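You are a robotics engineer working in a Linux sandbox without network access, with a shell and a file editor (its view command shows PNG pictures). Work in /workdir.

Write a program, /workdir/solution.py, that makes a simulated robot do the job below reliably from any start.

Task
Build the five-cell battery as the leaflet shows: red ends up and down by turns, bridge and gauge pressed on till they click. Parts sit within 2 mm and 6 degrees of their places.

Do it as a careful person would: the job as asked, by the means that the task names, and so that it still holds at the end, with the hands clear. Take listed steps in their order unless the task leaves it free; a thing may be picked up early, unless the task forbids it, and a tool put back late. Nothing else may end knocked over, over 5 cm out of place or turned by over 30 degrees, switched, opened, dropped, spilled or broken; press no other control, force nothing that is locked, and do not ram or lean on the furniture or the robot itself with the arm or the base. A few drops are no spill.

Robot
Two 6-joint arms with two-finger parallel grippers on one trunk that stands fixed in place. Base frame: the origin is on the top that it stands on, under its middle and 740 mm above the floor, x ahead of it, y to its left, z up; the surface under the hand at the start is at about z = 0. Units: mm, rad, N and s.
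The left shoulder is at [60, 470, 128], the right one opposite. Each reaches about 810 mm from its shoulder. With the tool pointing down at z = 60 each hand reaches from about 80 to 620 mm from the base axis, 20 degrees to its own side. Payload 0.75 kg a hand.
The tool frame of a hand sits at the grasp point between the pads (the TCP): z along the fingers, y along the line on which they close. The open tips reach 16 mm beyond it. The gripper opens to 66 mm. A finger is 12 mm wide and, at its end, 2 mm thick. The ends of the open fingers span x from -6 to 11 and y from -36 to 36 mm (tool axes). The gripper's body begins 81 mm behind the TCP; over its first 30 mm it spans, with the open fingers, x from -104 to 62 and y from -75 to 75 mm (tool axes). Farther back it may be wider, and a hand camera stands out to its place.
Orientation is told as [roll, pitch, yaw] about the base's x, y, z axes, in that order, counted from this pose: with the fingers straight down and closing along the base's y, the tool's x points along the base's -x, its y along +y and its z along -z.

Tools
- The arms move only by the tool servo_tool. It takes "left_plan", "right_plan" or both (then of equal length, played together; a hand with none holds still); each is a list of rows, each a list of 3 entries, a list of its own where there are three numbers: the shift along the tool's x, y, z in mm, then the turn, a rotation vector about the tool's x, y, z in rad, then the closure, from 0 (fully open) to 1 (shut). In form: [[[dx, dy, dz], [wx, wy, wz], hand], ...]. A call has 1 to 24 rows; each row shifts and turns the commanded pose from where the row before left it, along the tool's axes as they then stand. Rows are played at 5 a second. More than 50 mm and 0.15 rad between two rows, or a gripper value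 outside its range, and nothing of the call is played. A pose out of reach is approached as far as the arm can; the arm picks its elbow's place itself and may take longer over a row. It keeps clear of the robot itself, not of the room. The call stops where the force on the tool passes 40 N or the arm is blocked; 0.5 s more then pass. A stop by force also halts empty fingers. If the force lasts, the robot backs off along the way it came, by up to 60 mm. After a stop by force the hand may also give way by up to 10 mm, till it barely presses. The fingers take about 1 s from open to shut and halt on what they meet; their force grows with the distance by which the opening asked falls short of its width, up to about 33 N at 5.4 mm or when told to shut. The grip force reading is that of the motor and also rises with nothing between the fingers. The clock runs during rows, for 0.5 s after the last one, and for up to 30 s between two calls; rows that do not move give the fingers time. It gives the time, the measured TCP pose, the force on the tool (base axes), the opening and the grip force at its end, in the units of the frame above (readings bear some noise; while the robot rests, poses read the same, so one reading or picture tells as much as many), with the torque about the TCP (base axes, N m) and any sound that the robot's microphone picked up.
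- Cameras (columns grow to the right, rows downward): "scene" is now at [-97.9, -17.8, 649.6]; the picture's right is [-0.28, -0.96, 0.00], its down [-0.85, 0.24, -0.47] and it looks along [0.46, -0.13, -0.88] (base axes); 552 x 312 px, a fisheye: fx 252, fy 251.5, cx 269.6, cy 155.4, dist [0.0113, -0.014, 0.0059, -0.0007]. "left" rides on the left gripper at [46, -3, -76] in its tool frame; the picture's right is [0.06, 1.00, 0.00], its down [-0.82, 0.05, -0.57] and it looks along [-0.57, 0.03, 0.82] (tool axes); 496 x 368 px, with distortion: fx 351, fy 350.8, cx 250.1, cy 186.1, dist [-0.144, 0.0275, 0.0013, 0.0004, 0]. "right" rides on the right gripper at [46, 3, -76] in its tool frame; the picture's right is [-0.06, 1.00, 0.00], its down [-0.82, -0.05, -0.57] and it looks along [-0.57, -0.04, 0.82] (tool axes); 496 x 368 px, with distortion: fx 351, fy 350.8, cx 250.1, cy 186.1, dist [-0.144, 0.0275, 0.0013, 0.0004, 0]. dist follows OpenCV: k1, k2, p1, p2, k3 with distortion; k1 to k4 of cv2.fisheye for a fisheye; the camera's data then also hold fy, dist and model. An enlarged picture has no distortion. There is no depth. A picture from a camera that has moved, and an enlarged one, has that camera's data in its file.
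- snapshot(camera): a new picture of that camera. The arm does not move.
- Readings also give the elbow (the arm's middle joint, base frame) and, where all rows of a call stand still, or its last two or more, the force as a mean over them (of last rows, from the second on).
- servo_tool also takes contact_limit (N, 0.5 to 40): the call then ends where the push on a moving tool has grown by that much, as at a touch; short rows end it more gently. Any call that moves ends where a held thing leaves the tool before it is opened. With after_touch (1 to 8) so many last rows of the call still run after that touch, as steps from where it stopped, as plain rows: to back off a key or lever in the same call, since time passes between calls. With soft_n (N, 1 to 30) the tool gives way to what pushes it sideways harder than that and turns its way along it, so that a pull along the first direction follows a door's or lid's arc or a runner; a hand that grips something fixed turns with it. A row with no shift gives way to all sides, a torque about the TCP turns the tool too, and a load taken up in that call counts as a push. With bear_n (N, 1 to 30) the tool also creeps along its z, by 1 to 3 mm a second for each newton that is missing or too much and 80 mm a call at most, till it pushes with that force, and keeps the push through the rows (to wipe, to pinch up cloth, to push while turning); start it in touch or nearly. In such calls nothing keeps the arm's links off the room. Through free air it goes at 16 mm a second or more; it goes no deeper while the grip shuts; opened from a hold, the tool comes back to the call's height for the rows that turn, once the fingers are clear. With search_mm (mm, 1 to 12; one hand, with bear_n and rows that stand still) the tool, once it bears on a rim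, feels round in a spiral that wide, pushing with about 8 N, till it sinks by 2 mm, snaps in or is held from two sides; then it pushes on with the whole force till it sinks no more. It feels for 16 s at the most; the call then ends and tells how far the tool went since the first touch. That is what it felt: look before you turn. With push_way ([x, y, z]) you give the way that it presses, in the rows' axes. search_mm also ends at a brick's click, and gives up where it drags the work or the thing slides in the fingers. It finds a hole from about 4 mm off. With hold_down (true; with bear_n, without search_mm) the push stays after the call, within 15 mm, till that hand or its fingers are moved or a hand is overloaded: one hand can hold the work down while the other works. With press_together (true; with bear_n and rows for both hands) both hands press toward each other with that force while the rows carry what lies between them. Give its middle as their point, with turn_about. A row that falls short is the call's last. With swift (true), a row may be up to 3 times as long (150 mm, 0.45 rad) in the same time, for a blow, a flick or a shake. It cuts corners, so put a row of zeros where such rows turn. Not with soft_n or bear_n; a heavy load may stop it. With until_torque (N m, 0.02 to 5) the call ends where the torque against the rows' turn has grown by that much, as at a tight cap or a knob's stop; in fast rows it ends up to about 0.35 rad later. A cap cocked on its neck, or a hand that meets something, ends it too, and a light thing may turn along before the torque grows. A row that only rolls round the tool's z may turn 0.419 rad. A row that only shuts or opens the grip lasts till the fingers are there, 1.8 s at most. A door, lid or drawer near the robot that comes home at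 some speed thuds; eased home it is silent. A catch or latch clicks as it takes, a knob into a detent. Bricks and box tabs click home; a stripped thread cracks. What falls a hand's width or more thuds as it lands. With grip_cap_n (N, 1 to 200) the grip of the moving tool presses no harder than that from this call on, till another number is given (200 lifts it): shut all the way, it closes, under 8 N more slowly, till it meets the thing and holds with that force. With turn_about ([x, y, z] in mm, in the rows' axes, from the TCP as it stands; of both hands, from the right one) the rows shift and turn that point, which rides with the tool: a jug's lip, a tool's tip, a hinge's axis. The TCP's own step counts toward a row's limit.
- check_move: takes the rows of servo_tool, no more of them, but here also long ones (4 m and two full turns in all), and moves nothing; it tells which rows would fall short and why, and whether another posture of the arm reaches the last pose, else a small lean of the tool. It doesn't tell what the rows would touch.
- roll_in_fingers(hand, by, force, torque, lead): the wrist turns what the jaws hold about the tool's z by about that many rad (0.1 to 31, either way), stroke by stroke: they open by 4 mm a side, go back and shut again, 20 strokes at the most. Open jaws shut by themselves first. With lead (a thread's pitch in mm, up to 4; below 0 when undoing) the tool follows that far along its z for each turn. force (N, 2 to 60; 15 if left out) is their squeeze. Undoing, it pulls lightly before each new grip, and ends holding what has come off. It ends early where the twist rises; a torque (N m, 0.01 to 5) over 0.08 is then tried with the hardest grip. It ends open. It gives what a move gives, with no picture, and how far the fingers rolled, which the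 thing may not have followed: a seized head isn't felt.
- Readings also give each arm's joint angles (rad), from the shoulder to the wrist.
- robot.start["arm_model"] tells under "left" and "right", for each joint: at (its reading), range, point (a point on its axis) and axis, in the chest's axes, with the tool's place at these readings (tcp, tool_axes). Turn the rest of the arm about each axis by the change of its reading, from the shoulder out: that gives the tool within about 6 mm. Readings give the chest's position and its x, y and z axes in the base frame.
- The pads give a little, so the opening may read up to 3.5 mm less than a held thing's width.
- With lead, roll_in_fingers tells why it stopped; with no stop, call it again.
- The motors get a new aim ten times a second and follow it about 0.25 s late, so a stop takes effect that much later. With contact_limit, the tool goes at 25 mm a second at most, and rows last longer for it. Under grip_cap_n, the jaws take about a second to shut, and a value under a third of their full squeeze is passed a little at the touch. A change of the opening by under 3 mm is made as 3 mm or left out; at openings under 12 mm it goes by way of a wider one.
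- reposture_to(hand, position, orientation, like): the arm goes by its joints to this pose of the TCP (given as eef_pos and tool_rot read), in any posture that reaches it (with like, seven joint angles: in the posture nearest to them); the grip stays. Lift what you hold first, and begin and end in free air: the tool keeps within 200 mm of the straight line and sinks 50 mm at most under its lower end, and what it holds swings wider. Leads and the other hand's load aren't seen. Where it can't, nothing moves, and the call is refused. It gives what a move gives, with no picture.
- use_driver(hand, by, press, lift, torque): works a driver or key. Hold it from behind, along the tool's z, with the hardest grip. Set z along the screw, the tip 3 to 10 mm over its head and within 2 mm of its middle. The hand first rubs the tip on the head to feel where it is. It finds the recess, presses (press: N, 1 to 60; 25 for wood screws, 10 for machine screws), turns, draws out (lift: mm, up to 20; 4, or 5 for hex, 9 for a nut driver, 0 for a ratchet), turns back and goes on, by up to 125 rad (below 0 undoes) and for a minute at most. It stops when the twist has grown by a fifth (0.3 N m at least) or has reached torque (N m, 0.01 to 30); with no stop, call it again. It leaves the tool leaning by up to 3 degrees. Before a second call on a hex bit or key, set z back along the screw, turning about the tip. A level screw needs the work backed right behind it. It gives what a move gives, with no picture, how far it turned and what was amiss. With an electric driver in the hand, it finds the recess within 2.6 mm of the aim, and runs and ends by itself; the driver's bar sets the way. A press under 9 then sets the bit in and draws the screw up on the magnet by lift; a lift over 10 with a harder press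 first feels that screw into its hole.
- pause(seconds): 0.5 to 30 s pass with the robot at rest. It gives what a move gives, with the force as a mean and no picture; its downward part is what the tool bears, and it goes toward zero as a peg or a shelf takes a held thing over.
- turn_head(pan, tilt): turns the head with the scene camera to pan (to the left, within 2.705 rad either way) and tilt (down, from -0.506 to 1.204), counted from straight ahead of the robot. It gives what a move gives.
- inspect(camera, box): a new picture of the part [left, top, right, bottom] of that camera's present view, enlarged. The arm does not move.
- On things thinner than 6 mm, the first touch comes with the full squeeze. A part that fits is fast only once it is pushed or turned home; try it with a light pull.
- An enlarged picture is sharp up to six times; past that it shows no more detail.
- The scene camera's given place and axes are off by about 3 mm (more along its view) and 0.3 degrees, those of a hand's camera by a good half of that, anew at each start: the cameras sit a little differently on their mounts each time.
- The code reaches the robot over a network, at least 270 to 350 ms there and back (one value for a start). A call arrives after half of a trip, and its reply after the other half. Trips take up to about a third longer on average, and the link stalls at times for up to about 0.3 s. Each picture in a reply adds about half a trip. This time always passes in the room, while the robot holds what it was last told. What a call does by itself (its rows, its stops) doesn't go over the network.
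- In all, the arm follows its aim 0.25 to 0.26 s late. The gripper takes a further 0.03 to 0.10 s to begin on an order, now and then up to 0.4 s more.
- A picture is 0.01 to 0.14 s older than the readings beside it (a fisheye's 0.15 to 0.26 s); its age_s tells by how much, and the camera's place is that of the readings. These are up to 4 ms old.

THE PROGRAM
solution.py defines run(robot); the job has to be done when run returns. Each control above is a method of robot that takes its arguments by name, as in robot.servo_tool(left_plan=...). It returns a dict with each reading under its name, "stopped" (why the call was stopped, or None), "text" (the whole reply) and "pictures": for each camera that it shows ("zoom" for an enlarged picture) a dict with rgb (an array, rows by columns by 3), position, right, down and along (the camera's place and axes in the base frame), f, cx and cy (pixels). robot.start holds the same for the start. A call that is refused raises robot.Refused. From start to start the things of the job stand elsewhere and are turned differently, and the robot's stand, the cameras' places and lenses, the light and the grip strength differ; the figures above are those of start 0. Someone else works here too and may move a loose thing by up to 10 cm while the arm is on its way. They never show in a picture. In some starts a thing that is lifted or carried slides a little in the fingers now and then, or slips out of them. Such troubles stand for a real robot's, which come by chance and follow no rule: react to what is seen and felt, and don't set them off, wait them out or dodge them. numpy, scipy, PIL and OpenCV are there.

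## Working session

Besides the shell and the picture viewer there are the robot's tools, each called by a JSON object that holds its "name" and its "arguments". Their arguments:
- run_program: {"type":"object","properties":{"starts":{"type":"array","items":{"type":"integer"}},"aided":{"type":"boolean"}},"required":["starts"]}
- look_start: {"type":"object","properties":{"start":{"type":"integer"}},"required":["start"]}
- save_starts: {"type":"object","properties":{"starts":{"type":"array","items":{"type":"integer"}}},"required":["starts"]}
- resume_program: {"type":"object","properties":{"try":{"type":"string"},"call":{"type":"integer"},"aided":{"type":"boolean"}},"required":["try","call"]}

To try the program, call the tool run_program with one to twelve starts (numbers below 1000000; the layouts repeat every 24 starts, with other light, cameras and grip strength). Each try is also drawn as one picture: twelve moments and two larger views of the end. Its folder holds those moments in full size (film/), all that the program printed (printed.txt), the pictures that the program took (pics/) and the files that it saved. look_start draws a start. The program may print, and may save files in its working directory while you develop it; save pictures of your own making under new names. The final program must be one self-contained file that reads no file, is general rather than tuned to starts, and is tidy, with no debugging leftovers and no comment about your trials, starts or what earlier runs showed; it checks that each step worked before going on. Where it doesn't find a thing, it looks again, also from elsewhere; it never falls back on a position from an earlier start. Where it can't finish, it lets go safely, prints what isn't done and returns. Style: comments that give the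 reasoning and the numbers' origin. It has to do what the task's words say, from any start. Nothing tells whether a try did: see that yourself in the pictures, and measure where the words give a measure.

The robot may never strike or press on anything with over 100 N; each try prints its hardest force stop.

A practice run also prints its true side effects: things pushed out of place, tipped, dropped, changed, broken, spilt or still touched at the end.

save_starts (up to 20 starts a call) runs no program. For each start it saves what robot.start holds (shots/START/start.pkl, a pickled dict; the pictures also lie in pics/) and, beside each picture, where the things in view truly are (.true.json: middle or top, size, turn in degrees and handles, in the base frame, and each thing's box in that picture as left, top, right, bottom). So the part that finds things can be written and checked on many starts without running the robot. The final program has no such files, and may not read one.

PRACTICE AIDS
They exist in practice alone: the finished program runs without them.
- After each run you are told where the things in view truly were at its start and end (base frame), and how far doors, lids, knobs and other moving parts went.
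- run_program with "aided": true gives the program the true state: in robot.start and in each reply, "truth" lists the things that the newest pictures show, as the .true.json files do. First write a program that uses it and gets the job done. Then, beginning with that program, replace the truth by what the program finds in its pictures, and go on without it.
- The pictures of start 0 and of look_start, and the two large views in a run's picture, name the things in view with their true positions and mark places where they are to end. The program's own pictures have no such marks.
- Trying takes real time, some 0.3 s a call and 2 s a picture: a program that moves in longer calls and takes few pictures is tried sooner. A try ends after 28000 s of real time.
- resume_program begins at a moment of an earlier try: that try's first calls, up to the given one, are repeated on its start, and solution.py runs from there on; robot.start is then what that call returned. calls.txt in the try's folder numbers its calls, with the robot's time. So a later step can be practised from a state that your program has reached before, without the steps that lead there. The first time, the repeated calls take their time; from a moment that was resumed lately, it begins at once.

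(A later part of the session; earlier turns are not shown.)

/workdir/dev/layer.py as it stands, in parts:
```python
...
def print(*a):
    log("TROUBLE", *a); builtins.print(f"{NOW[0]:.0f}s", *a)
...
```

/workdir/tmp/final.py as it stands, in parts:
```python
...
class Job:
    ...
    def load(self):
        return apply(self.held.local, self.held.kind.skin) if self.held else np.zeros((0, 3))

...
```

{"name": "run_program", "arguments": {"starts": [84,85,86,87,88,89,90,91,92,93,94,95]}}

```text
start 84: the program ran to its end; ended at 785 s after 579 calls; force stops 0; side effects: none; picture: runs/051_start84/film.png
truly, at the start (base frame, mm): cell holder middle [281.0, -184.0, 39.0], turned 172.0 degrees; green protection card middle [233.0, -365.0, 25.0], turned -90.0 degrees; purple lithium cell middle [192.0, 5.0, 9.0], turned -51.0 degrees; purple lithium cell middle [262.0, 60.0, 39.0], turned -90.0 degrees; purple lithium cell middle [291.0, -67.0, 15.0], turned 88.0 degrees; purple lithium cell middle [318.0, 35.0, 39.0], turned -90.0 degrees; purple lithium cell middle [229.0, -63.0, 15.0], turned 27.0 degrees; orange cell spacer middle [295.0, -405.0, 11.0], turned -90.0 degrees; orange contact bridge middle [394.0, -329.0, 16.0], turned -99.0 degrees; charge gauge module middle [213.0, -521.0, 9.0], turned -35.0 degrees; blue workshop t-shirt middle [328.0, 308.0, 44.0], its own corners (two of the hem, then the upper outer ends) [[422.0, 316.0, 4.0], [318.0, 288.0, 2.0], [408.0, 436.0, 12.0], [397.0, 248.0, 1.0]], the middle of its top edge [217.0, 340.0, 4.0], 12% lying open; lamp test box middle [485.0, 735.0, 48.0], turned -90.0 degrees; yellow test lead middle [305.0, 739.0, 3.0]; pack parts board middle [300.0, -405.0, 10.0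], turned -90.0 degrees; blue test lead middle [230.0, 739.0, 3.0]; battery leaflet middle [553.0, -210.0, 133.0], turned -88.0 degrees
truly, at the end (base frame, mm): cell holder middle [281.0, -185.0, 39.0], turned 172.0 degrees; green protection card middle [285.0, -162.0, 25.0], turned 172.0 degrees; orange cell spacer middle [280.0, -192.0, 53.0], turned 172.0 degrees; orange contact bridge middle [280.0, -193.0, 83.0], turned 172.0 degrees; charge gauge module middle [280.0, -193.0, 94.0], turned -8.0 degrees; blue workshop t-shirt middle [328.0, 308.0, 44.0], its own corners (two of the hem, then the upper outer ends) [[422.0, 316.0, 4.0], [318.0, 288.0, 2.0], [408.0, 436.0, 12.0], [397.0, 248.0, 1.0]], the middle of its top edge [217.0, 340.0, 4.0], 12% lying open; pack parts board middle [296.0, -405.0, 10.0], turned -90.0 degrees; lamp test box middle [485.0, 735.0, 48.0], turned -90.0 degrees; yellow test lead middle [305.0, 739.0, 3.0]; blue test lead middle [230.0, 739.0, 3.0]; battery leaflet middle [553.0, -210.0, 133.0], turned -88.0 degrees; yellow banana plug middle [325.0, 840.0, 6.0], turned -1.0 degrees; yellow banana plug middle [285.0, 840.0, 6.0], turned -2.0 degrees; blue banana plug middle [250.0, 840.0, 6.0], turned -176.0 degrees
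The battery is built; bridge and gauge have clicked.

start 85: the program ran to its end; ended at 620 s after 380 calls; force stops 0; side effects: none; picture: runs/051_start85/film.png
truly, at the start (base frame, mm): cell holder middle [292.0, -199.0, 39.0], turned -6.0 degrees; green protection card middle [222.0, -360.0, 25.0], turned -88.0 degrees; purple lithium cell middle [229.0, -6.0, 15.0], turned 5.0 degrees; purple lithium cell middle [261.0, 49.0, 39.0], turned -87.0 degrees; purple lithium cell middle [320.0, -23.0, 39.0], turned -87.0 degrees; purple lithium cell middle [318.0, 27.0, 39.0], turned -87.0 degrees; purple lithium cell middle [244.0, -75.0, 15.0], turned -146.0 degrees; orange cell spacer middle [285.0, -399.0, 11.0], turned -88.0 degrees; orange contact bridge middle [348.0, -397.0, 18.0], turned -88.0 degrees; charge gauge module middle [227.0, -470.0, 15.0], turned -114.0 degrees; pack parts board middle [290.0, -399.0, 10.0], turned -88.0 degrees; blue workshop t-shirt middle [328.0, 307.0, 44.0], its own corners (two of the hem, then the upper outer ends) [[422.0, 316.0, 4.0], [318.0, 288.0, 2.0], [409.0, 436.0, 12.0], [397.0, 248.0, 1.0]], the middle of its top edge [218.0, 340.0, 4.0], 12% lying open; battery leaflet middle [546.0, -163.0, 133.0], turned -83.0 degrees; lamp test box middle [485.0, 735.0, 48.0], turned -90.0 degrees; yellow test lead middle [305.0, 739.0, 3.0]; blue test lead middle [230.0, 739.0, 3.0]
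truly, at the end (base frame, mm): cell holder middle [292.0, -199.0, 39.0], turned -6.0 degrees; green protection card middle [290.0, -222.0, 25.0], turned -6.0 degrees; orange cell spacer middle [293.0, -191.0, 53.0], turned 174.0 degrees; orange contact bridge middle [293.0, -191.0, 83.0], turned -6.0 degrees; charge gauge module middle [293.0, -191.0, 94.0], turned -6.0 degrees; pack parts board middle [286.0, -399.0, 10.0], turned -88.0 degrees; blue workshop t-shirt middle [328.0, 307.0, 44.0], its own corners (two of the hem, then the upper outer ends) [[422.0, 316.0, 4.0], [318.0, 288.0, 2.0], [409.0, 436.0, 12.0], [397.0, 248.0, 1.0]], the middle of its top edge [218.0, 340.0, 4.0], 12% lying open; lamp test box middle [485.0, 735.0, 48.0], turned -90.0 degrees; yellow test lead middle [305.0, 739.0, 3.0]; blue test lead middle [230.0, 739.0, 3.0]; battery leaflet middle [546.0, -163.0, 133.0], turned -83.0 degrees
The battery is built; bridge and gauge have clicked.

start 86: the program ran to its end; ended at 735 s after 469 calls; force stops 0; side effects: none; picture: runs/051_start86/film.png
truly, at the start (base frame, mm): cell holder middle [281.0, -182.0, 39.0], turned 66.0 degrees; green protection card middle [221.0, -351.0, 25.0], turned -86.0 degrees; purple lithium cell middle [295.0, -32.0, 15.0], turned 7.0 degrees; purple lithium cell middle [262.0, 60.0, 39.0], turned -90.0 degrees; purple lithium cell middle [347.0, -100.0, 9.0], turned 88.0 degrees; purple lithium cell middle [318.0, 35.0, 39.0], turned -90.0 degrees; purple lithium cell middle [229.0, -50.0, 15.0], turned 2.0 degrees; orange cell spacer middle [286.0, -387.0, 11.0], turned -86.0 degrees; orange contact bridge middle [349.0, -382.0, 18.0], turned -86.0 degrees;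 charge gauge module middle [233.0, -474.0, 15.0], turned -29.0 degrees; pack parts board middle [291.0, -386.0, 10.0], turned -86.0 degrees; blue workshop t-shirt middle [328.0, 307.0, 44.0], its own corners (two of the hem, then the upper outer ends) [[422.0, 316.0, 4.0], [318.0, 288.0, 2.0], [409.0, 436.0, 12.0], [397.0, 248.0, 1.0]], the middle of its top edge [218.0, 340.0, 4.0], 12% lying open; lamp test box middle [485.0, 735.0, 48.0], turned -90.0 degrees; yellow test lead middle [305.0, 739.0, 3.0]; blue test lead middle [230.0, 739.0, 3.0]; battery leaflet middle [546.0, -91.0, 133.0], turned -104.0 degrees
truly, at the end (base frame, mm): cell holder middle [283.0, -177.0, 39.0], turned 67.0 degrees; green protection card middle [304.0, -186.0, 25.0], turned 67.0 degrees; orange cell spacer middle [276.0, -174.0, 53.0], turned -113.0 degrees; orange contact bridge middle [276.0, -174.0, 83.0], turned 67.0 degrees; charge gauge module middle [276.0, -174.0, 94.0], turned 67.0 degrees; pack parts board middle [289.0, -387.0, 10.0], turned -86.0 degrees; blue workshop t-shirt middle [328.0, 307.0, 44.0], its own corners (two of the hem, then the upper outer ends) [[422.0, 316.0, 4.0], [318.0, 288.0, 2.0], [409.0, 436.0, 12.0], [397.0, 248.0, 1.0]], the middle of its top edge [218.0, 340.0, 4.0], 12% lying open; lamp test box middle [485.0, 735.0, 48.0], turned -90.0 degrees; yellow test lead middle [305.0, 739.0, 3.0]; blue test lead middle [230.0, 739.0, 3.0]
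The battery is built; bridge and gauge have clicked.

start 87: the program ran to its end; ended at 734 s after 475 calls; force stops 0; side effects: none; picture: runs/051_start87/film.png
truly, at the start (base frame, mm): cell holder middle [305.0, -185.0, 39.0], turned -46.0 degrees; green protection card middle [228.0, -357.0, 25.0], turned -87.0 degrees; purple lithium cell middle [262.0, 10.0, 39.0], turned -90.0 degrees; purple lithium cell middle [262.0, 60.0, 39.0], turned -90.0 degrees; purple lithium cell middle [314.0, -105.0, 9.0], turned 132.0 degrees; purple lithium cell middle [318.0, 35.0, 39.0], turned -90.0 degrees; purple lithium cell middle [153.0, -4.0, 9.0], turned 153.0 degrees; orange cell spacer middle [291.0, -394.0, 11.0], turned -87.0 degrees; orange contact bridge middle [354.0, -390.0, 18.0], turned -87.0 degrees; charge gauge module middle [229.0, -411.0, 15.0], turned -1.0 degrees; cell rack board middle [290.0, 10.0, 11.0], turned -90.0 degrees; pack parts board middle [296.0, -393.0, 10.0], turned -87.0 degrees; blue workshop t-shirt middle [328.0, 308.0, 44.0], its own corners (two of the hem, then the upper outer ends) [[422.0, 316.0, 4.0], [318.0, 288.0, 2.0], [408.0, 436.0, 12.0], [397.0, 248.0, 1.0]], the middle of its top edge [217.0, 340.0, 4.0], 12% lying open; battery leaflet middle [543.0, -265.0, 133.0], turned -102.0 degrees
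truly, at the end (base frame, mm): cell holder middle [300.0, -187.0, 39.0], turned -46.0 degrees; green protection card middle [284.0, -203.0, 25.0], turned -46.0 degrees; purple lithium cell middle [273.0, -146.0, 39.0], turned -15.0 degrees; purple lithium cell middle [323.0, -199.0, 39.0], turned 147.0 degrees; purple lithium cell middle [306.0, -181.0, 39.0], turned 116.0 degrees; purple lithium cell middle [289.0, -163.0, 39.0], turned -16.0 degrees; orange cell spacer middle [306.0, -181.0, 53.0], turned -46.0 degrees; orange contact bridge middle [306.0, -181.0, 83.0], turned -46.0 degrees; charge gauge module middle [306.0, -181.0, 94.0], turned -47.0 degrees; blue workshop t-shirt middle [328.0, 308.0, 44.0], its own corners (two of the hem, then the upper outer ends) [[422.0, 316.0, 4.0], [318.0, 288.0, 2.0], [408.0, 436.0, 12.0], [397.0, 248.0, 1.0]], the middle of its top edge [217.0, 340.0, 4.0], 12% lying open; pack parts board middle [294.0, -394.0, 10.0], turned -87.0 degrees; battery leaflet middle [543.0, -265.0, 133.0], turned -102.0 degrees; yellow test lead middle [305.0, 739.0, 3.0]; lamp test box middle [485.0, 735.0, 48.0], turned -90.0 degrees; blue test lead middle [230.0, 739.0, 3.0]
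The battery is built; bridge and gauge have clicked.

start 88: the program ran to its end; ended at 695 s after 493 calls; force stops 0; side effects: none; picture: runs/051_start88/film.png
truly, at the start (base frame, mm): cell holder middle [321.0, -201.0, 39.0], turned 148.0 degrees; green protection card middle [224.0, -365.0, 25.0], turned -86.0 degrees; purple lithium cell middle [231.0, 0.0, 15.0], turned -2.0 degrees; purple lithium cell middle [262.0, 60.0, 39.0], turned -90.0 degrees; purple lithium cell middle [327.0, -46.0, 15.0], turned 84.0 degrees; purple lithium cell middle [318.0, 35.0, 39.0], turned -90.0 degrees; purple lithium cell middle [262.0, -40.0, 39.0], turned -90.0 degrees; orange cell spacer middle [288.0, -400.0, 11.0], turned -86.0 degrees; orange contact bridge middle [351.0, -396.0, 18.0], turned -86.0 degrees; charge gauge module middle [212.0, -443.0, 15.0], turned -121.0 degrees; cell rack board middle [290.0, 10.0, 11.0], turned -90.0 degrees; pack parts board middle [293.0, -400.0, 10.0], turned -86.0 degrees; battery leaflet middle [538.0, -225.0, 133.0], turned -92.0 degrees; blue workshop t-shirt middle [328.0, 308.0, 44.0], its own corners (two of the hem, then the upper outer ends) [[422.0, 316.0, 4.0], [318.0, 288.0, 2.0], [408.0, 436.0, 12.0], [397.0, 248.0, 1.0]], the middle of its top edge [217.0, 340.0, 4.0], 12% lying open
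truly, at the end (base frame, mm): cell holder middle [322.0, -200.0, 39.0], turned 147.0 degrees; green protection card middle [335.0, -181.0, 25.0], turned 147.0 degrees; purple lithium cell middle [338.0, -220.0, 39.0], turned 162.0 degrees; purple lithium cell middle [318.0, -207.0, 39.0], turned 121.0 degrees; purple lithium cell middle [298.0, -194.0, 39.0], turned -18.0 degrees; purple lithium cell middle [358.0, -233.0, 39.0], turned 177.0 degrees; orange cell spacer middle [318.0, -207.0, 53.0], turned 147.0 degrees; orange contact bridge middle [318.0, -207.0, 83.0], turned 147.0 degrees; charge gauge module middle [318.0, -207.0, 94.0], turned -33.0 degrees; blue workshop t-shirt middle [328.0, 308.0, 44.0], its own corners (two of the hem, then the upper outer ends) [[422.0, 316.0, 4.0], [318.0, 288.0, 2.0], [408.0, 436.0, 12.0], [397.0, 248.0, 1.0]], the middle of its top edge [217.0, 340.0, 4.0], 12% lying open; pack parts board middle [292.0, -400.0, 10.0], turned -86.0 degrees; battery leaflet middle [538.0, -225.0, 133.0], turned -92.0 degrees; yellow test lead middle [305.0, 739.0, 3.0]; lamp test box middle [485.0, 735.0, 48.0], turned -90.0 degrees; blue test lead middle [230.0, 739.0, 3.0]
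The battery is built; bridge and gauge have clicked.

start 89: the program ran to its end; ended at 741 s after 481 calls; force stops 0; side effects: none; picture: runs/051_start89/film.png
truly, at the start (base frame, mm): cell holder middle [292.0, -214.0, 39.0], turned -20.0 degrees; green protection card middle [220.0, -366.0, 25.0], turned -84.0 degrees; purple lithium cell middle [136.0, 25.0, 9.0], turned -8.0 degrees; purple lithium cell middle [262.0, 60.0, 39.0], turned -90.0 degrees; purple lithium cell middle [307.0, -52.0, 15.0], turned 41.0 degrees; purple lithium cell middle [318.0, 35.0, 39.0], turned -90.0 degrees; purple lithium cell middle [262.0, -40.0, 39.0], turned -90.0 degrees; orange cell spacer middle [286.0, -399.0, 11.0], turned -84.0 degrees; orange contact bridge middle [368.0, -421.0, 18.0], turned -81.0 degrees; charge gauge module middle [220.0, -520.0, 9.0], turned 173.0 degrees; pack parts board middle [291.0, -399.0, 10.0], turned -84.0 degrees; blue workshop t-shirt middle [328.0, 308.0, 44.0], its own corners (two of the hem, then the upper outer ends) [[422.0, 316.0, 4.0], [318.0, 288.0, 2.0], [408.0, 436.0, 12.0], [397.0, 248.0, 1.0]], the middle of its top edge [217.0, 340.0, 4.0], 12% lying open; lamp test box middle [485.0, 735.0, 48.0], turned -90.0 degrees; battery leaflet middle [542.0, -198.0, 133.0], turned -99.0 degrees; yellow test lead middle [305.0, 739.0, 3.0]; blue test lead middle [230.0, 739.0, 3.0]
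truly, at the end (base frame, mm): cell holder middle [294.0, -213.0, 39.0], turned -20.0 degrees; green protection card middle [286.0, -235.0, 25.0], turned -20.0 degrees; orange cell spacer middle [297.0, -205.0, 53.0], turned 160.0 degrees; orange contact bridge middle [297.0, -205.0, 83.0], turned -20.0 degrees; charge gauge module middle [297.0, -205.0, 94.0], turned 160.0 degrees; pack parts board middle [291.0, -399.0, 10.0], turned -84.0 degrees; blue workshop t-shirt middle [328.0, 308.0, 44.0], its own corners (two of the hem, then the upper outer ends) [[422.0, 316.0, 4.0], [318.0, 288.0, 2.0], [408.0, 436.0, 12.0], [397.0, 248.0, 1.0]], the middle of its top edge [217.0, 340.0, 4.0], 12% lying open; lamp test box middle [485.0, 735.0, 48.0], turned -90.0 degrees; yellow test lead middle [305.0, 739.0, 3.0]; battery leaflet middle [542.0, -198.0, 133.0], turned -99.0 degrees; blue test lead middle [230.0, 739.0, 3.0]
The battery is built; bridge and gauge have clicked.

start 90: the program ran to its end; ended at 674 s after 484 calls; force stops 0; side effects: none; picture: runs/051_start90/film.png
truly, at the start (base frame, mm): cell holder middle [271.0, -164.0, 39.0], turned -11.0 degrees; green protection card middle [233.0, -365.0, 25.0], turned -90.0 degrees; purple lithium cell middle [265.0, 4.0, 39.0], turned -91.0 degrees; purple lithium cell middle [267.0, 54.0, 39.0], turned -91.0 degrees; purple lithium cell middle [339.0, -57.0, 15.0], turned 73.0 degrees; purple lithium cell middle [322.0, 28.0, 39.0], turned -91.0 degrees; purple lithium cell middle [289.0, -62.0, 15.0], turned 178.0 degrees; orange cell spacer middle [295.0, -405.0, 11.0], turned -90.0 degrees; orange contact bridge middle [358.0, -405.0, 18.0], turned -90.0 degrees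; charge gauge module middle [243.0, -509.0, 13.0], turned 139.0 degrees; cell rack board middle [293.0, 3.0, 11.0], turned -91.0 degrees; pack parts board middle [300.0, -405.0, 10.0], turned -90.0 degrees; battery leaflet middle [530.0, -284.0, 133.0], turned -90.0 degrees; blue workshop t-shirt middle [328.0, 308.0, 44.0], its own corners (two of the hem, then the upper outer ends) [[422.0, 316.0, 4.0], [318.0, 288.0, 2.0], [408.0, 436.0, 12.0], [397.0, 248.0, 1.0]], the middle of its top edge [217.0, 340.0, 4.0], 12% lying open
truly, at the end (base frame, mm): cell holder middle [273.0, -163.0, 39.0], turned -11.0 degrees; green protection card middle [269.0, -185.0, 25.0], turned -11.0 degrees; purple lithium cell middle [228.0, -145.0, 39.0], turned -163.0 degrees; purple lithium cell middle [299.0, -160.0, 39.0], turned -178.0 degrees; purple lithium cell middle [322.0, -164.0, 39.0], turned 178.0 degrees; purple lithium cell middle [251.0, -150.0, 39.0], turned 48.0 degrees; purple lithium cell middle [275.0, -155.0, 39.0], turned -15.0 degrees; orange cell spacer middle [275.0, -155.0, 53.0], turned 169.0 degrees; orange contact bridge middle [275.0, -155.0, 83.0], turned -11.0 degrees; charge gauge module middle [275.0, -155.0, 94.0], turned 169.0 degrees; blue workshop t-shirt middle [328.0, 308.0, 44.0], its own corners (two of the hem, then the upper outer ends) [[422.0, 316.0, 4.0], [318.0, 288.0, 2.0], [408.0, 436.0, 12.0], [397.0, 248.0, 1.0]], the middle of its top edge [217.0, 340.0, 4.0], 12% lying open; pack parts board middle [297.0, -404.0, 10.0], turned -90.0 degrees; battery leaflet middle [530.0, -284.0, 133.0], turned -90.0 degrees; yellow test lead middle [305.0, 739.0, 3.0]; lamp test box middle [485.0, 735.0, 48.0], turned -90.0 degrees; blue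 test lead middle [230.0, 739.0, 3.0]
The battery is built; bridge and gauge have clicked.

start 91: the program ran to its end; ended at 665 s after 451 calls; force stops 0; side effects: none; picture: runs/051_start91/film.png
truly, at the start (base frame, mm): cell holder middle [323.0, -177.0, 39.0], turned 21.0 degrees; green protection card middle [223.0, -365.0, 25.0], turned -91.0 degrees; purple lithium cell middle [262.0, 10.0, 39.0], turned -90.0 degrees; purple lithium cell middle [262.0, 60.0, 39.0], turned -90.0 degrees; purple lithium cell middle [353.0, -43.0, 15.0], turned 107.0 degrees; purple lithium cell middle [318.0, 35.0, 39.0], turned -90.0 degrees; purple lithium cell middle [260.0, -150.0, 9.0], turned -78.0 degrees; orange cell spacer middle [284.0, -407.0, 11.0], turned -91.0 degrees; orange contact bridge middle [364.0, -391.0, 18.0], turned -67.0 degrees; charge gauge module middle [234.0, -491.0, 15.0], turned 26.0 degrees; blue workshop t-shirt middle [328.0, 308.0, 44.0], its own corners (two of the hem, then the upper outer ends) [[422.0, 316.0, 4.0], [318.0, 288.0, 2.0], [408.0, 436.0, 12.0], [397.0, 248.0, 1.0]], the middle of its top edge [217.0, 340.0, 4.0], 12% lying open; battery leaflet middle [540.0, -215.0, 133.0], turned -88.0 degrees; pack parts board middle [289.0, -407.0, 10.0], turned -91.0 degrees; lamp test box middle [485.0, 735.0, 48.0], turned -90.0 degrees
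truly, at the end (base frame, mm): cell holder middle [325.0, -175.0, 39.0], turned 22.0 degrees; green protection card middle [333.0, -196.0, 25.0], turned 22.0 degrees; orange cell spacer middle [323.0, -167.0, 53.0], turned -158.0 degrees; orange contact bridge middle [322.0, -167.0, 83.0], turned 22.0 degrees; charge gauge module middle [322.0, -167.0, 94.0], turned 22.0 degrees; pack parts board middle [285.0, -406.0, 10.0], turned -91.0 degrees; blue workshop t-shirt middle [328.0, 308.0, 44.0], its own corners (two of the hem, then the upper outer ends) [[422.0, 316.0, 4.0], [318.0, 288.0, 2.0], [408.0, 436.0, 12.0], [397.0, 248.0, 1.0]], the middle of its top edge [217.0, 340.0, 4.0], 12% lying open; lamp test box middle [485.0, 735.0, 48.0], turned -90.0 degrees; yellow test lead middle [305.0, 739.0, 3.0]; battery leaflet middle [540.0, -215.0, 133.0], turned -88.0 degrees; blue test lead middle [230.0, 739.0, 3.0]
The battery is built; bridge and gauge have clicked.

start 92: the program ran to its end; ended at 638 s after 424 calls; force stops 0; side effects: none; picture: runs/051_start92/film.png
truly, at the start (base frame, mm): cell holder middle [296.0, -195.0, 39.0], turned 7.0 degrees; green protection card middle [233.0, -365.0, 25.0], turned -90.0 degrees; purple lithium cell middle [165.0, 64.0, 9.0], turned 157.0 degrees; purple lithium cell middle [279.0, 61.0, 39.0], turned -100.0 degrees; purple lithium cell middle [320.0, -23.0, 39.0], turned -100.0 degrees; purple lithium cell middle [329.0, 27.0, 39.0], turned -100.0 degrees; purple lithium cell middle [261.0, -37.0, 39.0], turned -100.0 degrees; orange cell spacer middle [295.0, -405.0, 11.0], turned -90.0 degrees; orange contact bridge middle [358.0, -405.0, 18.0], turned -90.0 degrees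; charge gauge module middle [252.0, -504.0, 14.0], turned -53.0 degrees; cell rack board middle [297.0, 7.0, 11.0], turned -100.0 degrees; battery leaflet middle [516.0, -204.0, 133.0], turned -89.0 degrees; blue workshop t-shirt middle [328.0, 308.0, 44.0], its own corners (two of the hem, then the upper outer ends) [[422.0, 316.0, 4.0], [318.0, 288.0, 2.0], [408.0, 436.0, 12.0], [397.0, 248.0, 1.0]], the middle of its top edge [217.0, 340.0, 4.0], 12% lying open; pack parts board middle [300.0, -405.0, 10.0], turned -90.0 degrees
truly, at the end (base frame, mm): cell holder middle [298.0, -195.0, 39.0], turned 7.0 degrees; green protection card middle [301.0, -218.0, 25.0], turned 7.0 degrees; purple lithium cell middle [321.0, -185.0, 39.0], turned -167.0 degrees; purple lithium cell middle [297.0, -187.0, 39.0], turned -108.0 degrees; purple lithium cell middle [273.0, -190.0, 39.0], turned -34.0 degrees; purple lithium cell middle [250.0, -194.0, 39.0], turned -154.0 degrees; orange cell spacer middle [298.0, -187.0, 53.0], turned -173.0 degrees; orange contact bridge middle [297.0, -188.0, 83.0], turned 7.0 degrees; charge gauge module middle [297.0, -188.0, 94.0], turned 7.0 degrees; blue workshop t-shirt middle [328.0, 308.0, 44.0], its own corners (two of the hem, then the upper outer ends) [[422.0, 316.0, 4.0], [318.0, 288.0, 2.0], [408.0, 436.0, 12.0], [397.0, 248.0, 1.0]], the middle of its top edge [217.0, 340.0, 4.0], 12% lying open; pack parts board middle [299.0, -405.0, 10.0], turned -90.0 degrees; battery leaflet middle [516.0, -204.0, 133.0], turned -89.0 degrees; yellow test lead middle [305.0, 739.0, 3.0]; lamp test box middle [485.0, 735.0, 48.0], turned -90.0 degrees; blue test lead middle [230.0, 739.0, 3.0]
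The battery is built; bridge and gauge have clicked.

start 93: the program ran to its end; ended at 598 s after 410 calls; force stops 0; side effects: none; picture: runs/051_start93/film.png
truly, at the start (base frame, mm): cell holder middle [320.0, -189.0, 39.0], turned -97.0 degrees; green protection card middle [220.0, -356.0, 25.0], turned -88.0 degrees; purple lithium cell middle [272.0, 0.0, 39.0], turned -92.0 degrees; purple lithium cell middle [274.0, 50.0, 39.0], turned -92.0 degrees; purple lithium cell middle [327.0, -27.0, 39.0], turned -92.0 degrees; purple lithium cell middle [329.0, 23.0, 39.0], turned -92.0 degrees; purple lithium cell middle [294.0, -75.0, 15.0], turned 106.0 degrees; orange cell spacer middle [284.0, -394.0, 11.0], turned -88.0 degrees; orange contact bridge middle [346.0, -391.0, 18.0], turned -88.0 degrees; charge gauge module middle [221.0, -465.0, 15.0], turned 154.0 degrees; cell rack board middle [300.0, -1.0, 11.0], turned -92.0 degrees; pack parts board middle [289.0, -393.0, 10.0], turned -88.0 degrees; blue workshop t-shirt middle [328.0, 308.0, 44.0], its own corners (two of the hem, then the upper outer ends) [[422.0, 316.0, 4.0], [318.0, 288.0, 2.0], [408.0, 436.0, 12.0], [397.0, 248.0, 1.0]], the middle of its top edge [217.0, 340.0, 4.0], 12% lying open; battery leaflet middle [544.0, -208.0, 133.0], turned -79.0 degrees
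truly, at the end (base frame, mm): cell holder middle [320.0, -187.0, 39.0], turned -96.0 degrees; green protection card middle [298.0, -185.0, 25.0], turned -96.0 degrees; purple lithium cell middle [328.0, -188.0, 39.0], turned -98.0 degrees; purple lithium cell middle [331.0, -164.0, 39.0], turned -84.0 degrees; purple lithium cell middle [334.0, -141.0, 39.0], turned -68.0 degrees; purple lithium cell middle [326.0, -212.0, 39.0], turned -84.0 degrees; purple lithium cell middle [324.0, -236.0, 39.0], turned 85.0 degrees; orange cell spacer middle [329.0, -188.0, 53.0], turned -96.0 degrees; orange contact bridge middle [328.0, -188.0, 83.0], turned -96.0 degrees; charge gauge module middle [328.0, -188.0, 94.0], turned -96.0 degrees; blue workshop t-shirt middle [328.0, 308.0, 44.0], its own corners (two of the hem, then the upper outer ends) [[422.0, 316.0, 4.0], [318.0, 288.0, 2.0], [408.0, 436.0, 12.0], [397.0, 248.0, 1.0]], the middle of its top edge [217.0, 340.0, 4.0], 12% lying open; pack parts board middle [289.0, -393.0, 10.0], turned -88.0 degrees; yellow test lead middle [305.0, 739.0, 3.0]; lamp test box middle [485.0, 735.0, 48.0], turned -90.0 degrees; battery leaflet middle [544.0, -208.0, 133.0], turned -79.0 degrees; blue test lead middle [230.0, 739.0, 3.0]
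The battery is built; bridge and gauge have clicked.

start 94: the program ran to its end; ended at 559 s after 370 calls; force stops 0; side effects: none; picture: runs/051_start94/film.png
truly, at the start (base frame, mm): cell holder middle [267.0, -221.0, 39.0], turned -175.0 degrees; green protection card middle [218.0, -418.0, 25.0], turned -62.0 degrees; purple lithium cell middle [294.0, -12.0, 39.0], turned 67.0 degrees; purple lithium cell middle [262.0, 60.0, 39.0], turned -90.0 degrees; purple lithium cell middle [301.0, -89.0, 13.0], turned -168.0 degrees; purple lithium cell middle [318.0, 35.0, 39.0], turned -90.0 degrees; purple lithium cell middle [262.0, -40.0, 39.0], turned -90.0 degrees; orange cell spacer middle [291.0, -425.0, 11.0], turned -62.0 degrees; orange contact bridge middle [347.0, -396.0, 18.0], turned -62.0 degrees; charge gauge module middle [241.0, -499.0, 15.0], turned 84.0 degrees; blue workshop t-shirt middle [328.0, 308.0, 44.0], its own corners (two of the hem, then the upper outer ends) [[422.0, 316.0, 4.0], [318.0, 288.0, 2.0], [408.0, 436.0, 12.0], [397.0, 248.0, 1.0]], the middle of its top edge [217.0, 340.0, 4.0], 12% lying open; lamp test box middle [485.0, 735.0, 48.0], turned -90.0 degrees; pack parts board middle [296.0, -423.0, 10.0], turned -62.0 degrees; yellow test lead middle [305.0, 739.0, 3.0]; battery leaflet middle [535.0, -272.0, 133.0], turned -89.0 degrees; blue test lead middle [230.0, 739.0, 3.0]
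truly, at the end (base frame, mm): cell holder middle [270.0, -218.0, 39.0], turned -176.0 degrees; green protection card middle [268.0, -196.0, 25.0], turned -176.0 degrees; orange cell spacer middle [270.0, -226.0, 53.0], turned 5.0 degrees; orange contact bridge middle [271.0, -226.0, 83.0], turned -176.0 degrees; charge gauge module middle [271.0, -226.0, 94.0], turned -176.0 degrees; blue workshop t-shirt middle [328.0, 308.0, 44.0], its own corners (two of the hem, then the upper outer ends) [[422.0, 316.0, 4.0], [318.0, 288.0, 2.0], [408.0, 436.0, 12.0], [397.0, 248.0, 1.0]], the middle of its top edge [217.0, 340.0, 4.0], 12% lying open; pack parts board middle [293.0, -424.0, 10.0], turned -62.0 degrees; lamp test box middle [485.0, 735.0, 48.0], turned -90.0 degrees; yellow test lead middle [305.0, 739.0, 3.0]; battery leaflet middle [535.0, -272.0, 133.0], turned -89.0 degrees; blue test lead middle [230.0, 739.0, 3.0]; yellow banana plug middle [325.0, 840.0, 6.0], turned -1.0 degrees; yellow banana plug middle [285.0, 840.0, 6.0], turned -2.0 degrees; blue banana plug middle [250.0, 840.0, 6.0], turned -176.0 degrees
The battery is built; bridge and gauge have clicked.

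start 95: the program ran to its end; ended at 644 s after 423 calls; force stops 0; side effects: none; picture: runs/051_start95/film.png
truly, at the start (base frame, mm): cell holder middle [303.0, -166.0, 39.0], turned -12.0 degrees; green protection card middle [227.0, -348.0, 25.0], turned -97.0 degrees; purple lithium cell middle [149.0, 40.0, 9.0], turned 171.0 degrees; purple lithium cell middle [262.0, 60.0, 39.0], turned -90.0 degrees; purple lithium cell middle [318.0, -15.0, 39.0], turned -90.0 degrees; purple lithium cell middle [318.0, 35.0, 39.0], turned -90.0 degrees; purple lithium cell middle [262.0, -40.0, 39.0], turned -90.0 degrees; orange cell spacer middle [283.0, -396.0, 11.0], turned -97.0 degrees; orange contact bridge middle [372.0, -468.0, 16.0], turned -101.0 degrees; charge gauge module middle [214.0, -481.0, 15.0], turned -113.0 degrees; pack parts board middle [288.0, -396.0, 10.0], turned -97.0 degrees; blue workshop t-shirt middle [328.0, 308.0, 44.0], its own corners (two of the hem, then the upper outer ends) [[422.0, 316.0, 4.0], [318.0, 288.0, 2.0], [408.0, 436.0, 12.0], [397.0, 248.0, 1.0]], the middle of its top edge [217.0, 340.0, 4.0], 12% lying open; battery leaflet middle [544.0, -219.0, 133.0], turned -92.0 degrees; lamp test box middle [485.0, 735.0, 48.0], turned -90.0 degrees
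truly, at the end (base frame, mm): cell holder middle [306.0, -163.0, 39.0], turned -12.0 degrees; green protection card middle [301.0, -186.0, 25.0], turned -12.0 degrees; orange contact bridge middle [307.0, -156.0, 83.0], turned -12.0 degrees; charge gauge module middle [307.0, -156.0, 94.0], turned -12.0 degrees; pack parts board middle [285.0, -396.0, 10.0], turned -97.0 degrees; blue workshop t-shirt middle [328.0, 308.0, 44.0], its own corners (two of the hem, then the upper outer ends) [[422.0, 316.0, 4.0], [318.0, 288.0, 2.0], [408.0, 436.0, 12.0], [397.0, 248.0, 1.0]], the middle of its top edge [217.0, 340.0, 4.0], 12% lying open; lamp test box middle [485.0, 735.0, 48.0], turned -90.0 degrees; battery leaflet middle [544.0, -219.0, 133.0], turned -92.0 degrees; yellow test lead middle [305.0, 739.0, 3.0]; blue test lead middle [230.0, 739.0, 3.0]
The battery is built; bridge and gauge have clicked.
```

```bash
cd /workdir; ls runs/051_start84 runs/051_start84/film | head -40; for d in runs/051_*; do echo $d; cat $d/printed.txt | cut -c1-200 | grep -v "^truly" | head; grep -c -i -E "thud" $d/calls.txt; done; python -c "
from PIL import Image
import glob
for f in sorted(glob.glob('runs/051_start84/film/*'))+['runs/051_start84/film.png']: print(f, Image.open(f).size)"
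```

```text
runs/051_start84:
calls.txt
film
film.png
pics
printed.txt
solution.py

runs/051_start84/film:
00_0s.png
01_33s.png
02_72s.png
03_95s.png
04_133s.png
05_184s.png
06_255s.png
07_354s.png
08_497s.png
09_582s.png
10_683s.png
11_785s.png
runs/051_start84
The battery is built; bridge and gauge have clicked.
0
runs/051_start85
The battery is built; bridge and gauge have clicked.
0
runs/051_start86
The battery is built; bridge and gauge have clicked.
0
runs/051_start87
The battery is built; bridge and gauge have clicked.
0
runs/051_start88
The battery is built; bridge and gauge have clicked.
0
runs/051_start89
The battery is built; bridge and gauge have clicked.
0
runs/051_start90
The battery is built; bridge and gauge have clicked.
0
runs/051_start91
The battery is built; bridge and gauge have clicked.
0
runs/051_start92
The battery is built; bridge and gauge have clicked.
0
runs/051_start93
The battery is built; bridge and gauge have clicked.
0
runs/051_start94
The battery is built; bridge and gauge have clicked.
0
runs/051_start95
The battery is built; bridge and gauge have clicked.
0
runs/051_start84/film/00_0s.png (640, 400)
runs/051_start84/film/01_33s.png (640, 400)
runs/051_start84/film/02_72s.png (640, 400)
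runs/051_start84/film/03_95s.png (640, 400)
runs/051_start84/film/04_133s.png (640, 400)
runs/051_start84/film/05_184s.png (640, 400)
runs/051_start84/film/06_255s.png (640, 400)
runs/051_start84/film/07_354s.png (640, 400)
runs/051_start84/film/08_497s.png (640, 400)
runs/051_start84/film/09_582s.png (640, 400)
runs/051_start84/film/10_683s.png (640, 400)
runs/051_start84/film/11_785s.png (640, 400)
runs/051_start84/film.png (1280, 1000)
```

View /workdir/runs/051_start84/film.png

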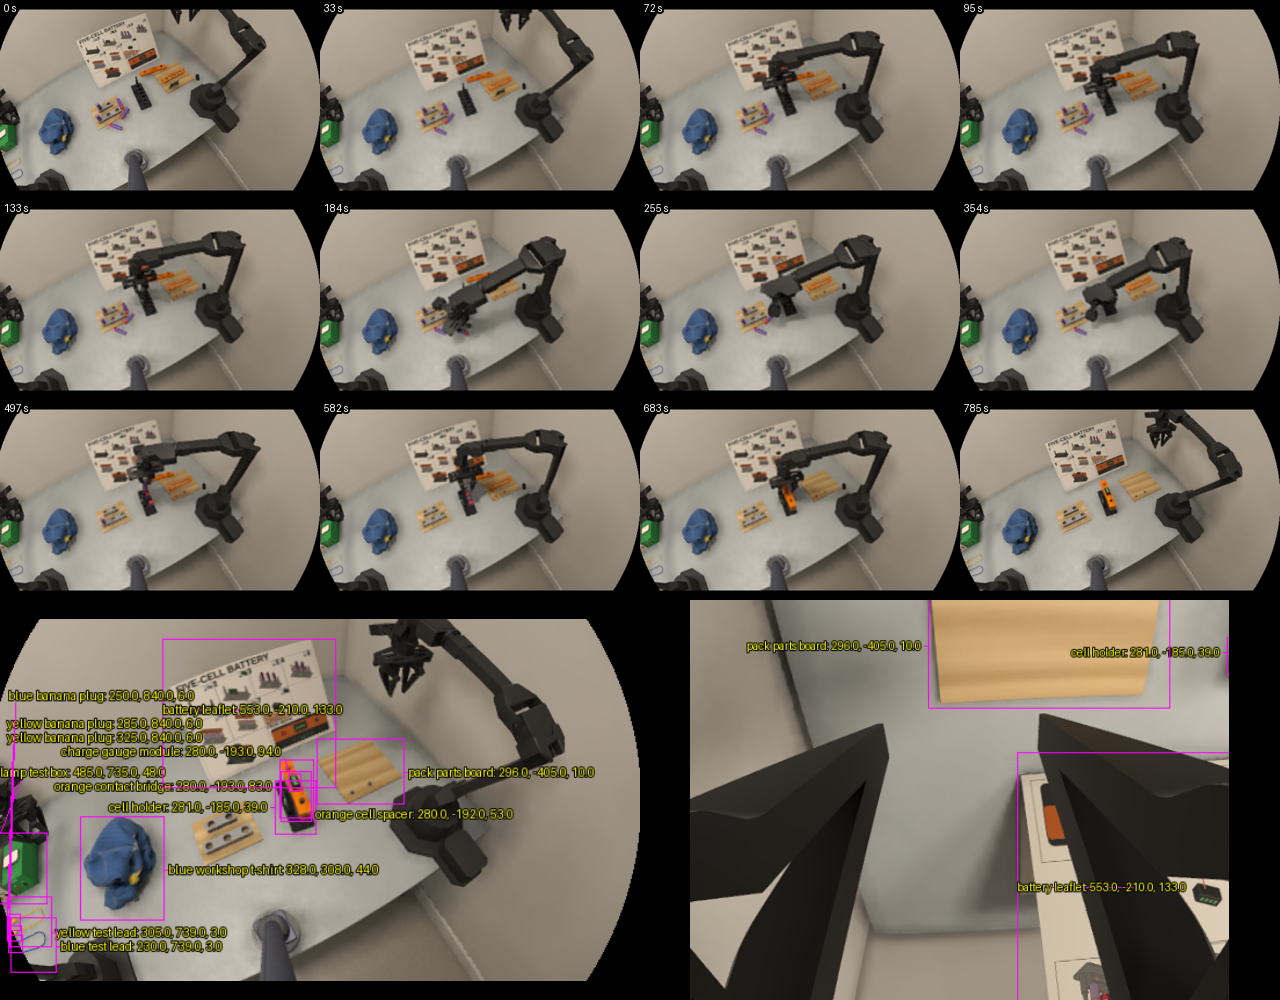

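```bash
cd /workdir; head -5 runs/051_start84/calls.txt | cut -c1-300; tail -40 runs/051_start84/calls.txt | cut -c1-200; ls runs/051_start84/pics | tail -20; ls runs/051_start84/pics | wc -l; cat runs/051_start84/pics/$(ls runs/051_start84/pics | grep json | tail -1)
```

```text
1 1.2 s turn_head
2 1.5 s snapshot
3 2.0 s inspect
4 2.5 s inspect
5 3.5 s inspect
540 719.1 s servo_tool
541 720.6 s servo_tool
542 722.0 s servo_tool
543 723.5 s servo_tool
544 724.9 s servo_tool
545 726.4 s servo_tool
546 728.4 s servo_tool
547 728.7 s inspect
548 734.6 s servo_tool
549 734.9 s inspect
550 737.0 s servo_tool
551 737.3 s inspect
552 739.6 s servo_tool
553 741.2 s servo_tool
554 743.1 s servo_tool
555 748.5 s servo_tool
556 751.7 s servo_tool
557 752.0 s inspect
558 752.7 s inspect
559 754.5 s servo_tool
560 756.3 s servo_tool
561 756.7 s inspect
562 757.3 s inspect
563 759.3 s servo_tool
564 760.8 s servo_tool
565 762.2 s servo_tool
566 763.7 s servo_tool
567 765.1 s servo_tool
568 766.5 s servo_tool
569 768.0 s servo_tool
570 769.4 s servo_tool
571 770.9 s servo_tool
572 772.5 s servo_tool
573 774.1 s servo_tool
574 775.6 s servo_tool
575 777.0 s servo_tool
576 779.0 s servo_tool
577 779.4 s inspect
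578 780.1 s inspect
579 784.9 s servo_tool
587_zoom.json
587_zoom.png
599_zoom.json
599_zoom.png
601_zoom.json
601_zoom.png
603_zoom.json
603_zoom.png
609_zoom.json
609_zoom.png
610_zoom.json
610_zoom.png
613_zoom.json
613_zoom.png
614_zoom.json
614_zoom.png
630_zoom.json
630_zoom.png
631_zoom.json
631_zoom.png
236
{"position": [281.5, -156.6, 234.8], "right": [-0.9883, 0.1456, -0.0436], "down": [0.1436, 0.9886, 0.0455], "along": [0.0497, 0.0388, -0.998], "f": 365.0, "cx": 241.9, "cy": 222.9, "age_s": 0.027}
```

```bash
cd /workdir; cat > tmp/polar.py <<'EOF'
# For each try: the hand-camera close-up that shows most of the holder's top before the bridge is on.
import glob, json, sys, numpy as np, cv2
from PIL import Image, ImageDraw
H={84:(281,-185,172),85:(292,-199,-6),86:(283,-177,67),87:(300,-187,-46),88:(322,-200,147),89:(294,-213,-20),
   90:(273,-163,-11),91:(325,-175,22),92:(298,-195,7),93:(320,-187,-96),94:(270,-218,-176),95:(306,-163,-12)}
sheet=Image.new('RGB',(4*400,3*330))
for n,(s,(x,y,a)) in enumerate(H.items()):
    cands=[]
    for f in sorted(glob.glob(f'runs/051_start{s}/pics/*_zoom.json')):
        d=json.load(open(f)); p=np.array(d['position'])
        if p[2]>500: continue
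        im=np.array(Image.open(f[:-4]+'png').convert('RGB'))
        h,sat,v=cv2.split(cv2.cvtColor(im.astype(np.float32)/255,cv2.COLOR_RGB2HSV))
        red=((h<10)|(h>335))&(sat>.45)&(v>.15); pur=(h>245)&(h<300)&(sat>.25); org=(h>14)&(h<40)&(sat>.75)
        near=np.hypot(p[0]-x,p[1]-y)<110
        cands.append((f,near,red.mean(),pur.mean(),org.mean(),p[2]))
    # the last near picture with cells in it before the next trip to the parts board that brings the bridge
    idx=[i for i,c in enumerate(cands) if c[1] and c[2]>.002 and c[3]>.002]
    runs=[]
    for i in idx:
        if runs and all(cands[j][1] for j in range(runs[-1][-1],i)): runs[-1].append(i)
        else: runs.append([i])
    org=[r for r in runs if max(cands[i][4] for i in r)>.04]
    pick=cands[org[0][-1]] if org else cands[idx[-1]]
    im=Image.open(pick[0][:-4]+'png').convert('RGB'); im.thumbnail((400,330))
    sheet.paste(im,(n%4*400,n//4*330)); ImageDraw.Draw(sheet).text((n%4*400+4,n//4*330+4),f'{s} {pick[0][-13:-10]}',fill='yellow')
sheet.save('tmp/polar.png')
EOF
python tmp/polar.py
```

```text
(no output)
```

View /workdir/tmp/polar.png

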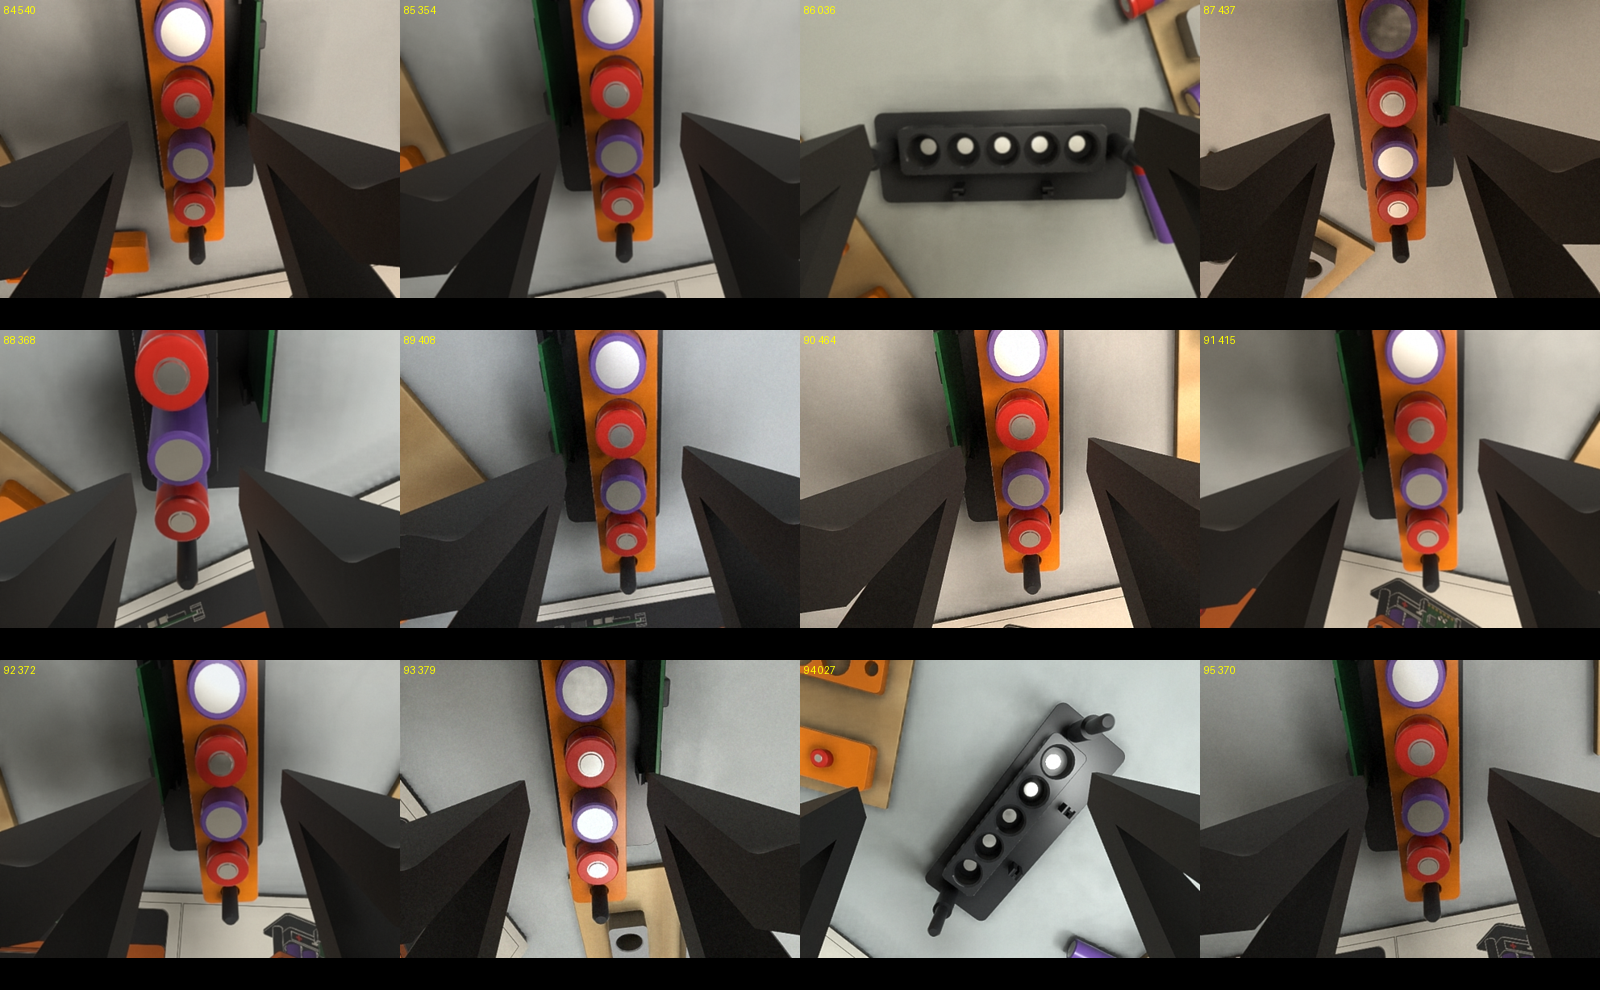

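```bash
cd /workdir; cat > tmp/polar.py <<'EOF'
import glob, json, sys, numpy as np, cv2
from PIL import Image, ImageDraw
H={84:(281,-185,172),85:(292,-199,-6),86:(283,-177,67),87:(300,-187,-46),88:(322,-200,147),89:(294,-213,-20),
   90:(273,-163,-11),91:(325,-175,22),92:(298,-195,7),93:(320,-187,-96),94:(270,-218,-176),95:(306,-163,-12)}
sheets=[Image.new('RGB',(4*400,3*330)) for _ in range(2)]
for n,(s,(x,y,a)) in enumerate(H.items()):
    fs=sorted(glob.glob(f'runs/051_start{s}/pics/*_zoom.json')); best=None
    for i,f in enumerate(fs):
        p=np.array(json.load(open(f))['position'])
        if p[2]>500 or np.hypot(p[0]-x,p[1]-y)>130: continue
        im=np.array(Image.open(f[:-4]+'png').convert('RGB'))
        h,sat,v=cv2.split(cv2.cvtColor(im.astype(np.float32)/255,cv2.COLOR_RGB2HSV))
        pur=(h>245)&(h<300)&(sat>.25); org=(h>14)&(h<40)&(sat>.7)
        if pur.mean()>.012 and org.mean()>.03 and org.mean()<.12: best=i
    for k,f in enumerate((fs[best],fs[best-1])):
        im=Image.open(f[:-4]+'png').convert('RGB'); r=min(400/im.width,330/im.height); im=im.resize((int(im.width*r),int(im.height*r)))
        sheets[k].paste(im,(n%4*400,n//4*330)); ImageDraw.Draw(sheets[k]).text((n%4*400+4,n//4*330+4),f'{s} {f[-13:-10]}',fill='yellow')
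sheets[0].save('tmp/polar.png'); sheets[1].save('tmp/polar2.png')
EOF
python tmp/polar.py
```

```text
Traceback (most recent call last):
  File "/workdir/tmp/polar.py", line 15, in <module>
    for k,f in enumerate((fs[best],fs[best-1])):
                          ~~^^^^^^
TypeError: list indices must be integers or slices, not NoneType
```

View /workdir/tmp/polar.png

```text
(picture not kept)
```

View /workdir/tmp/polar2.png

```text
The path /workdir/tmp/polar2.png does not exist. Please provide a valid path.
```

```bash
cd /workdir; sed -i 's/pur.mean()>.012 and org.mean()>.03 and org.mean()<.12/pur.mean()>.006 and org.mean()>.025 and org.mean()<.075/; s/(sat>.7)/(sat>.62)/' tmp/polar.py; python tmp/polar.py && echo done
```

```text
done
```

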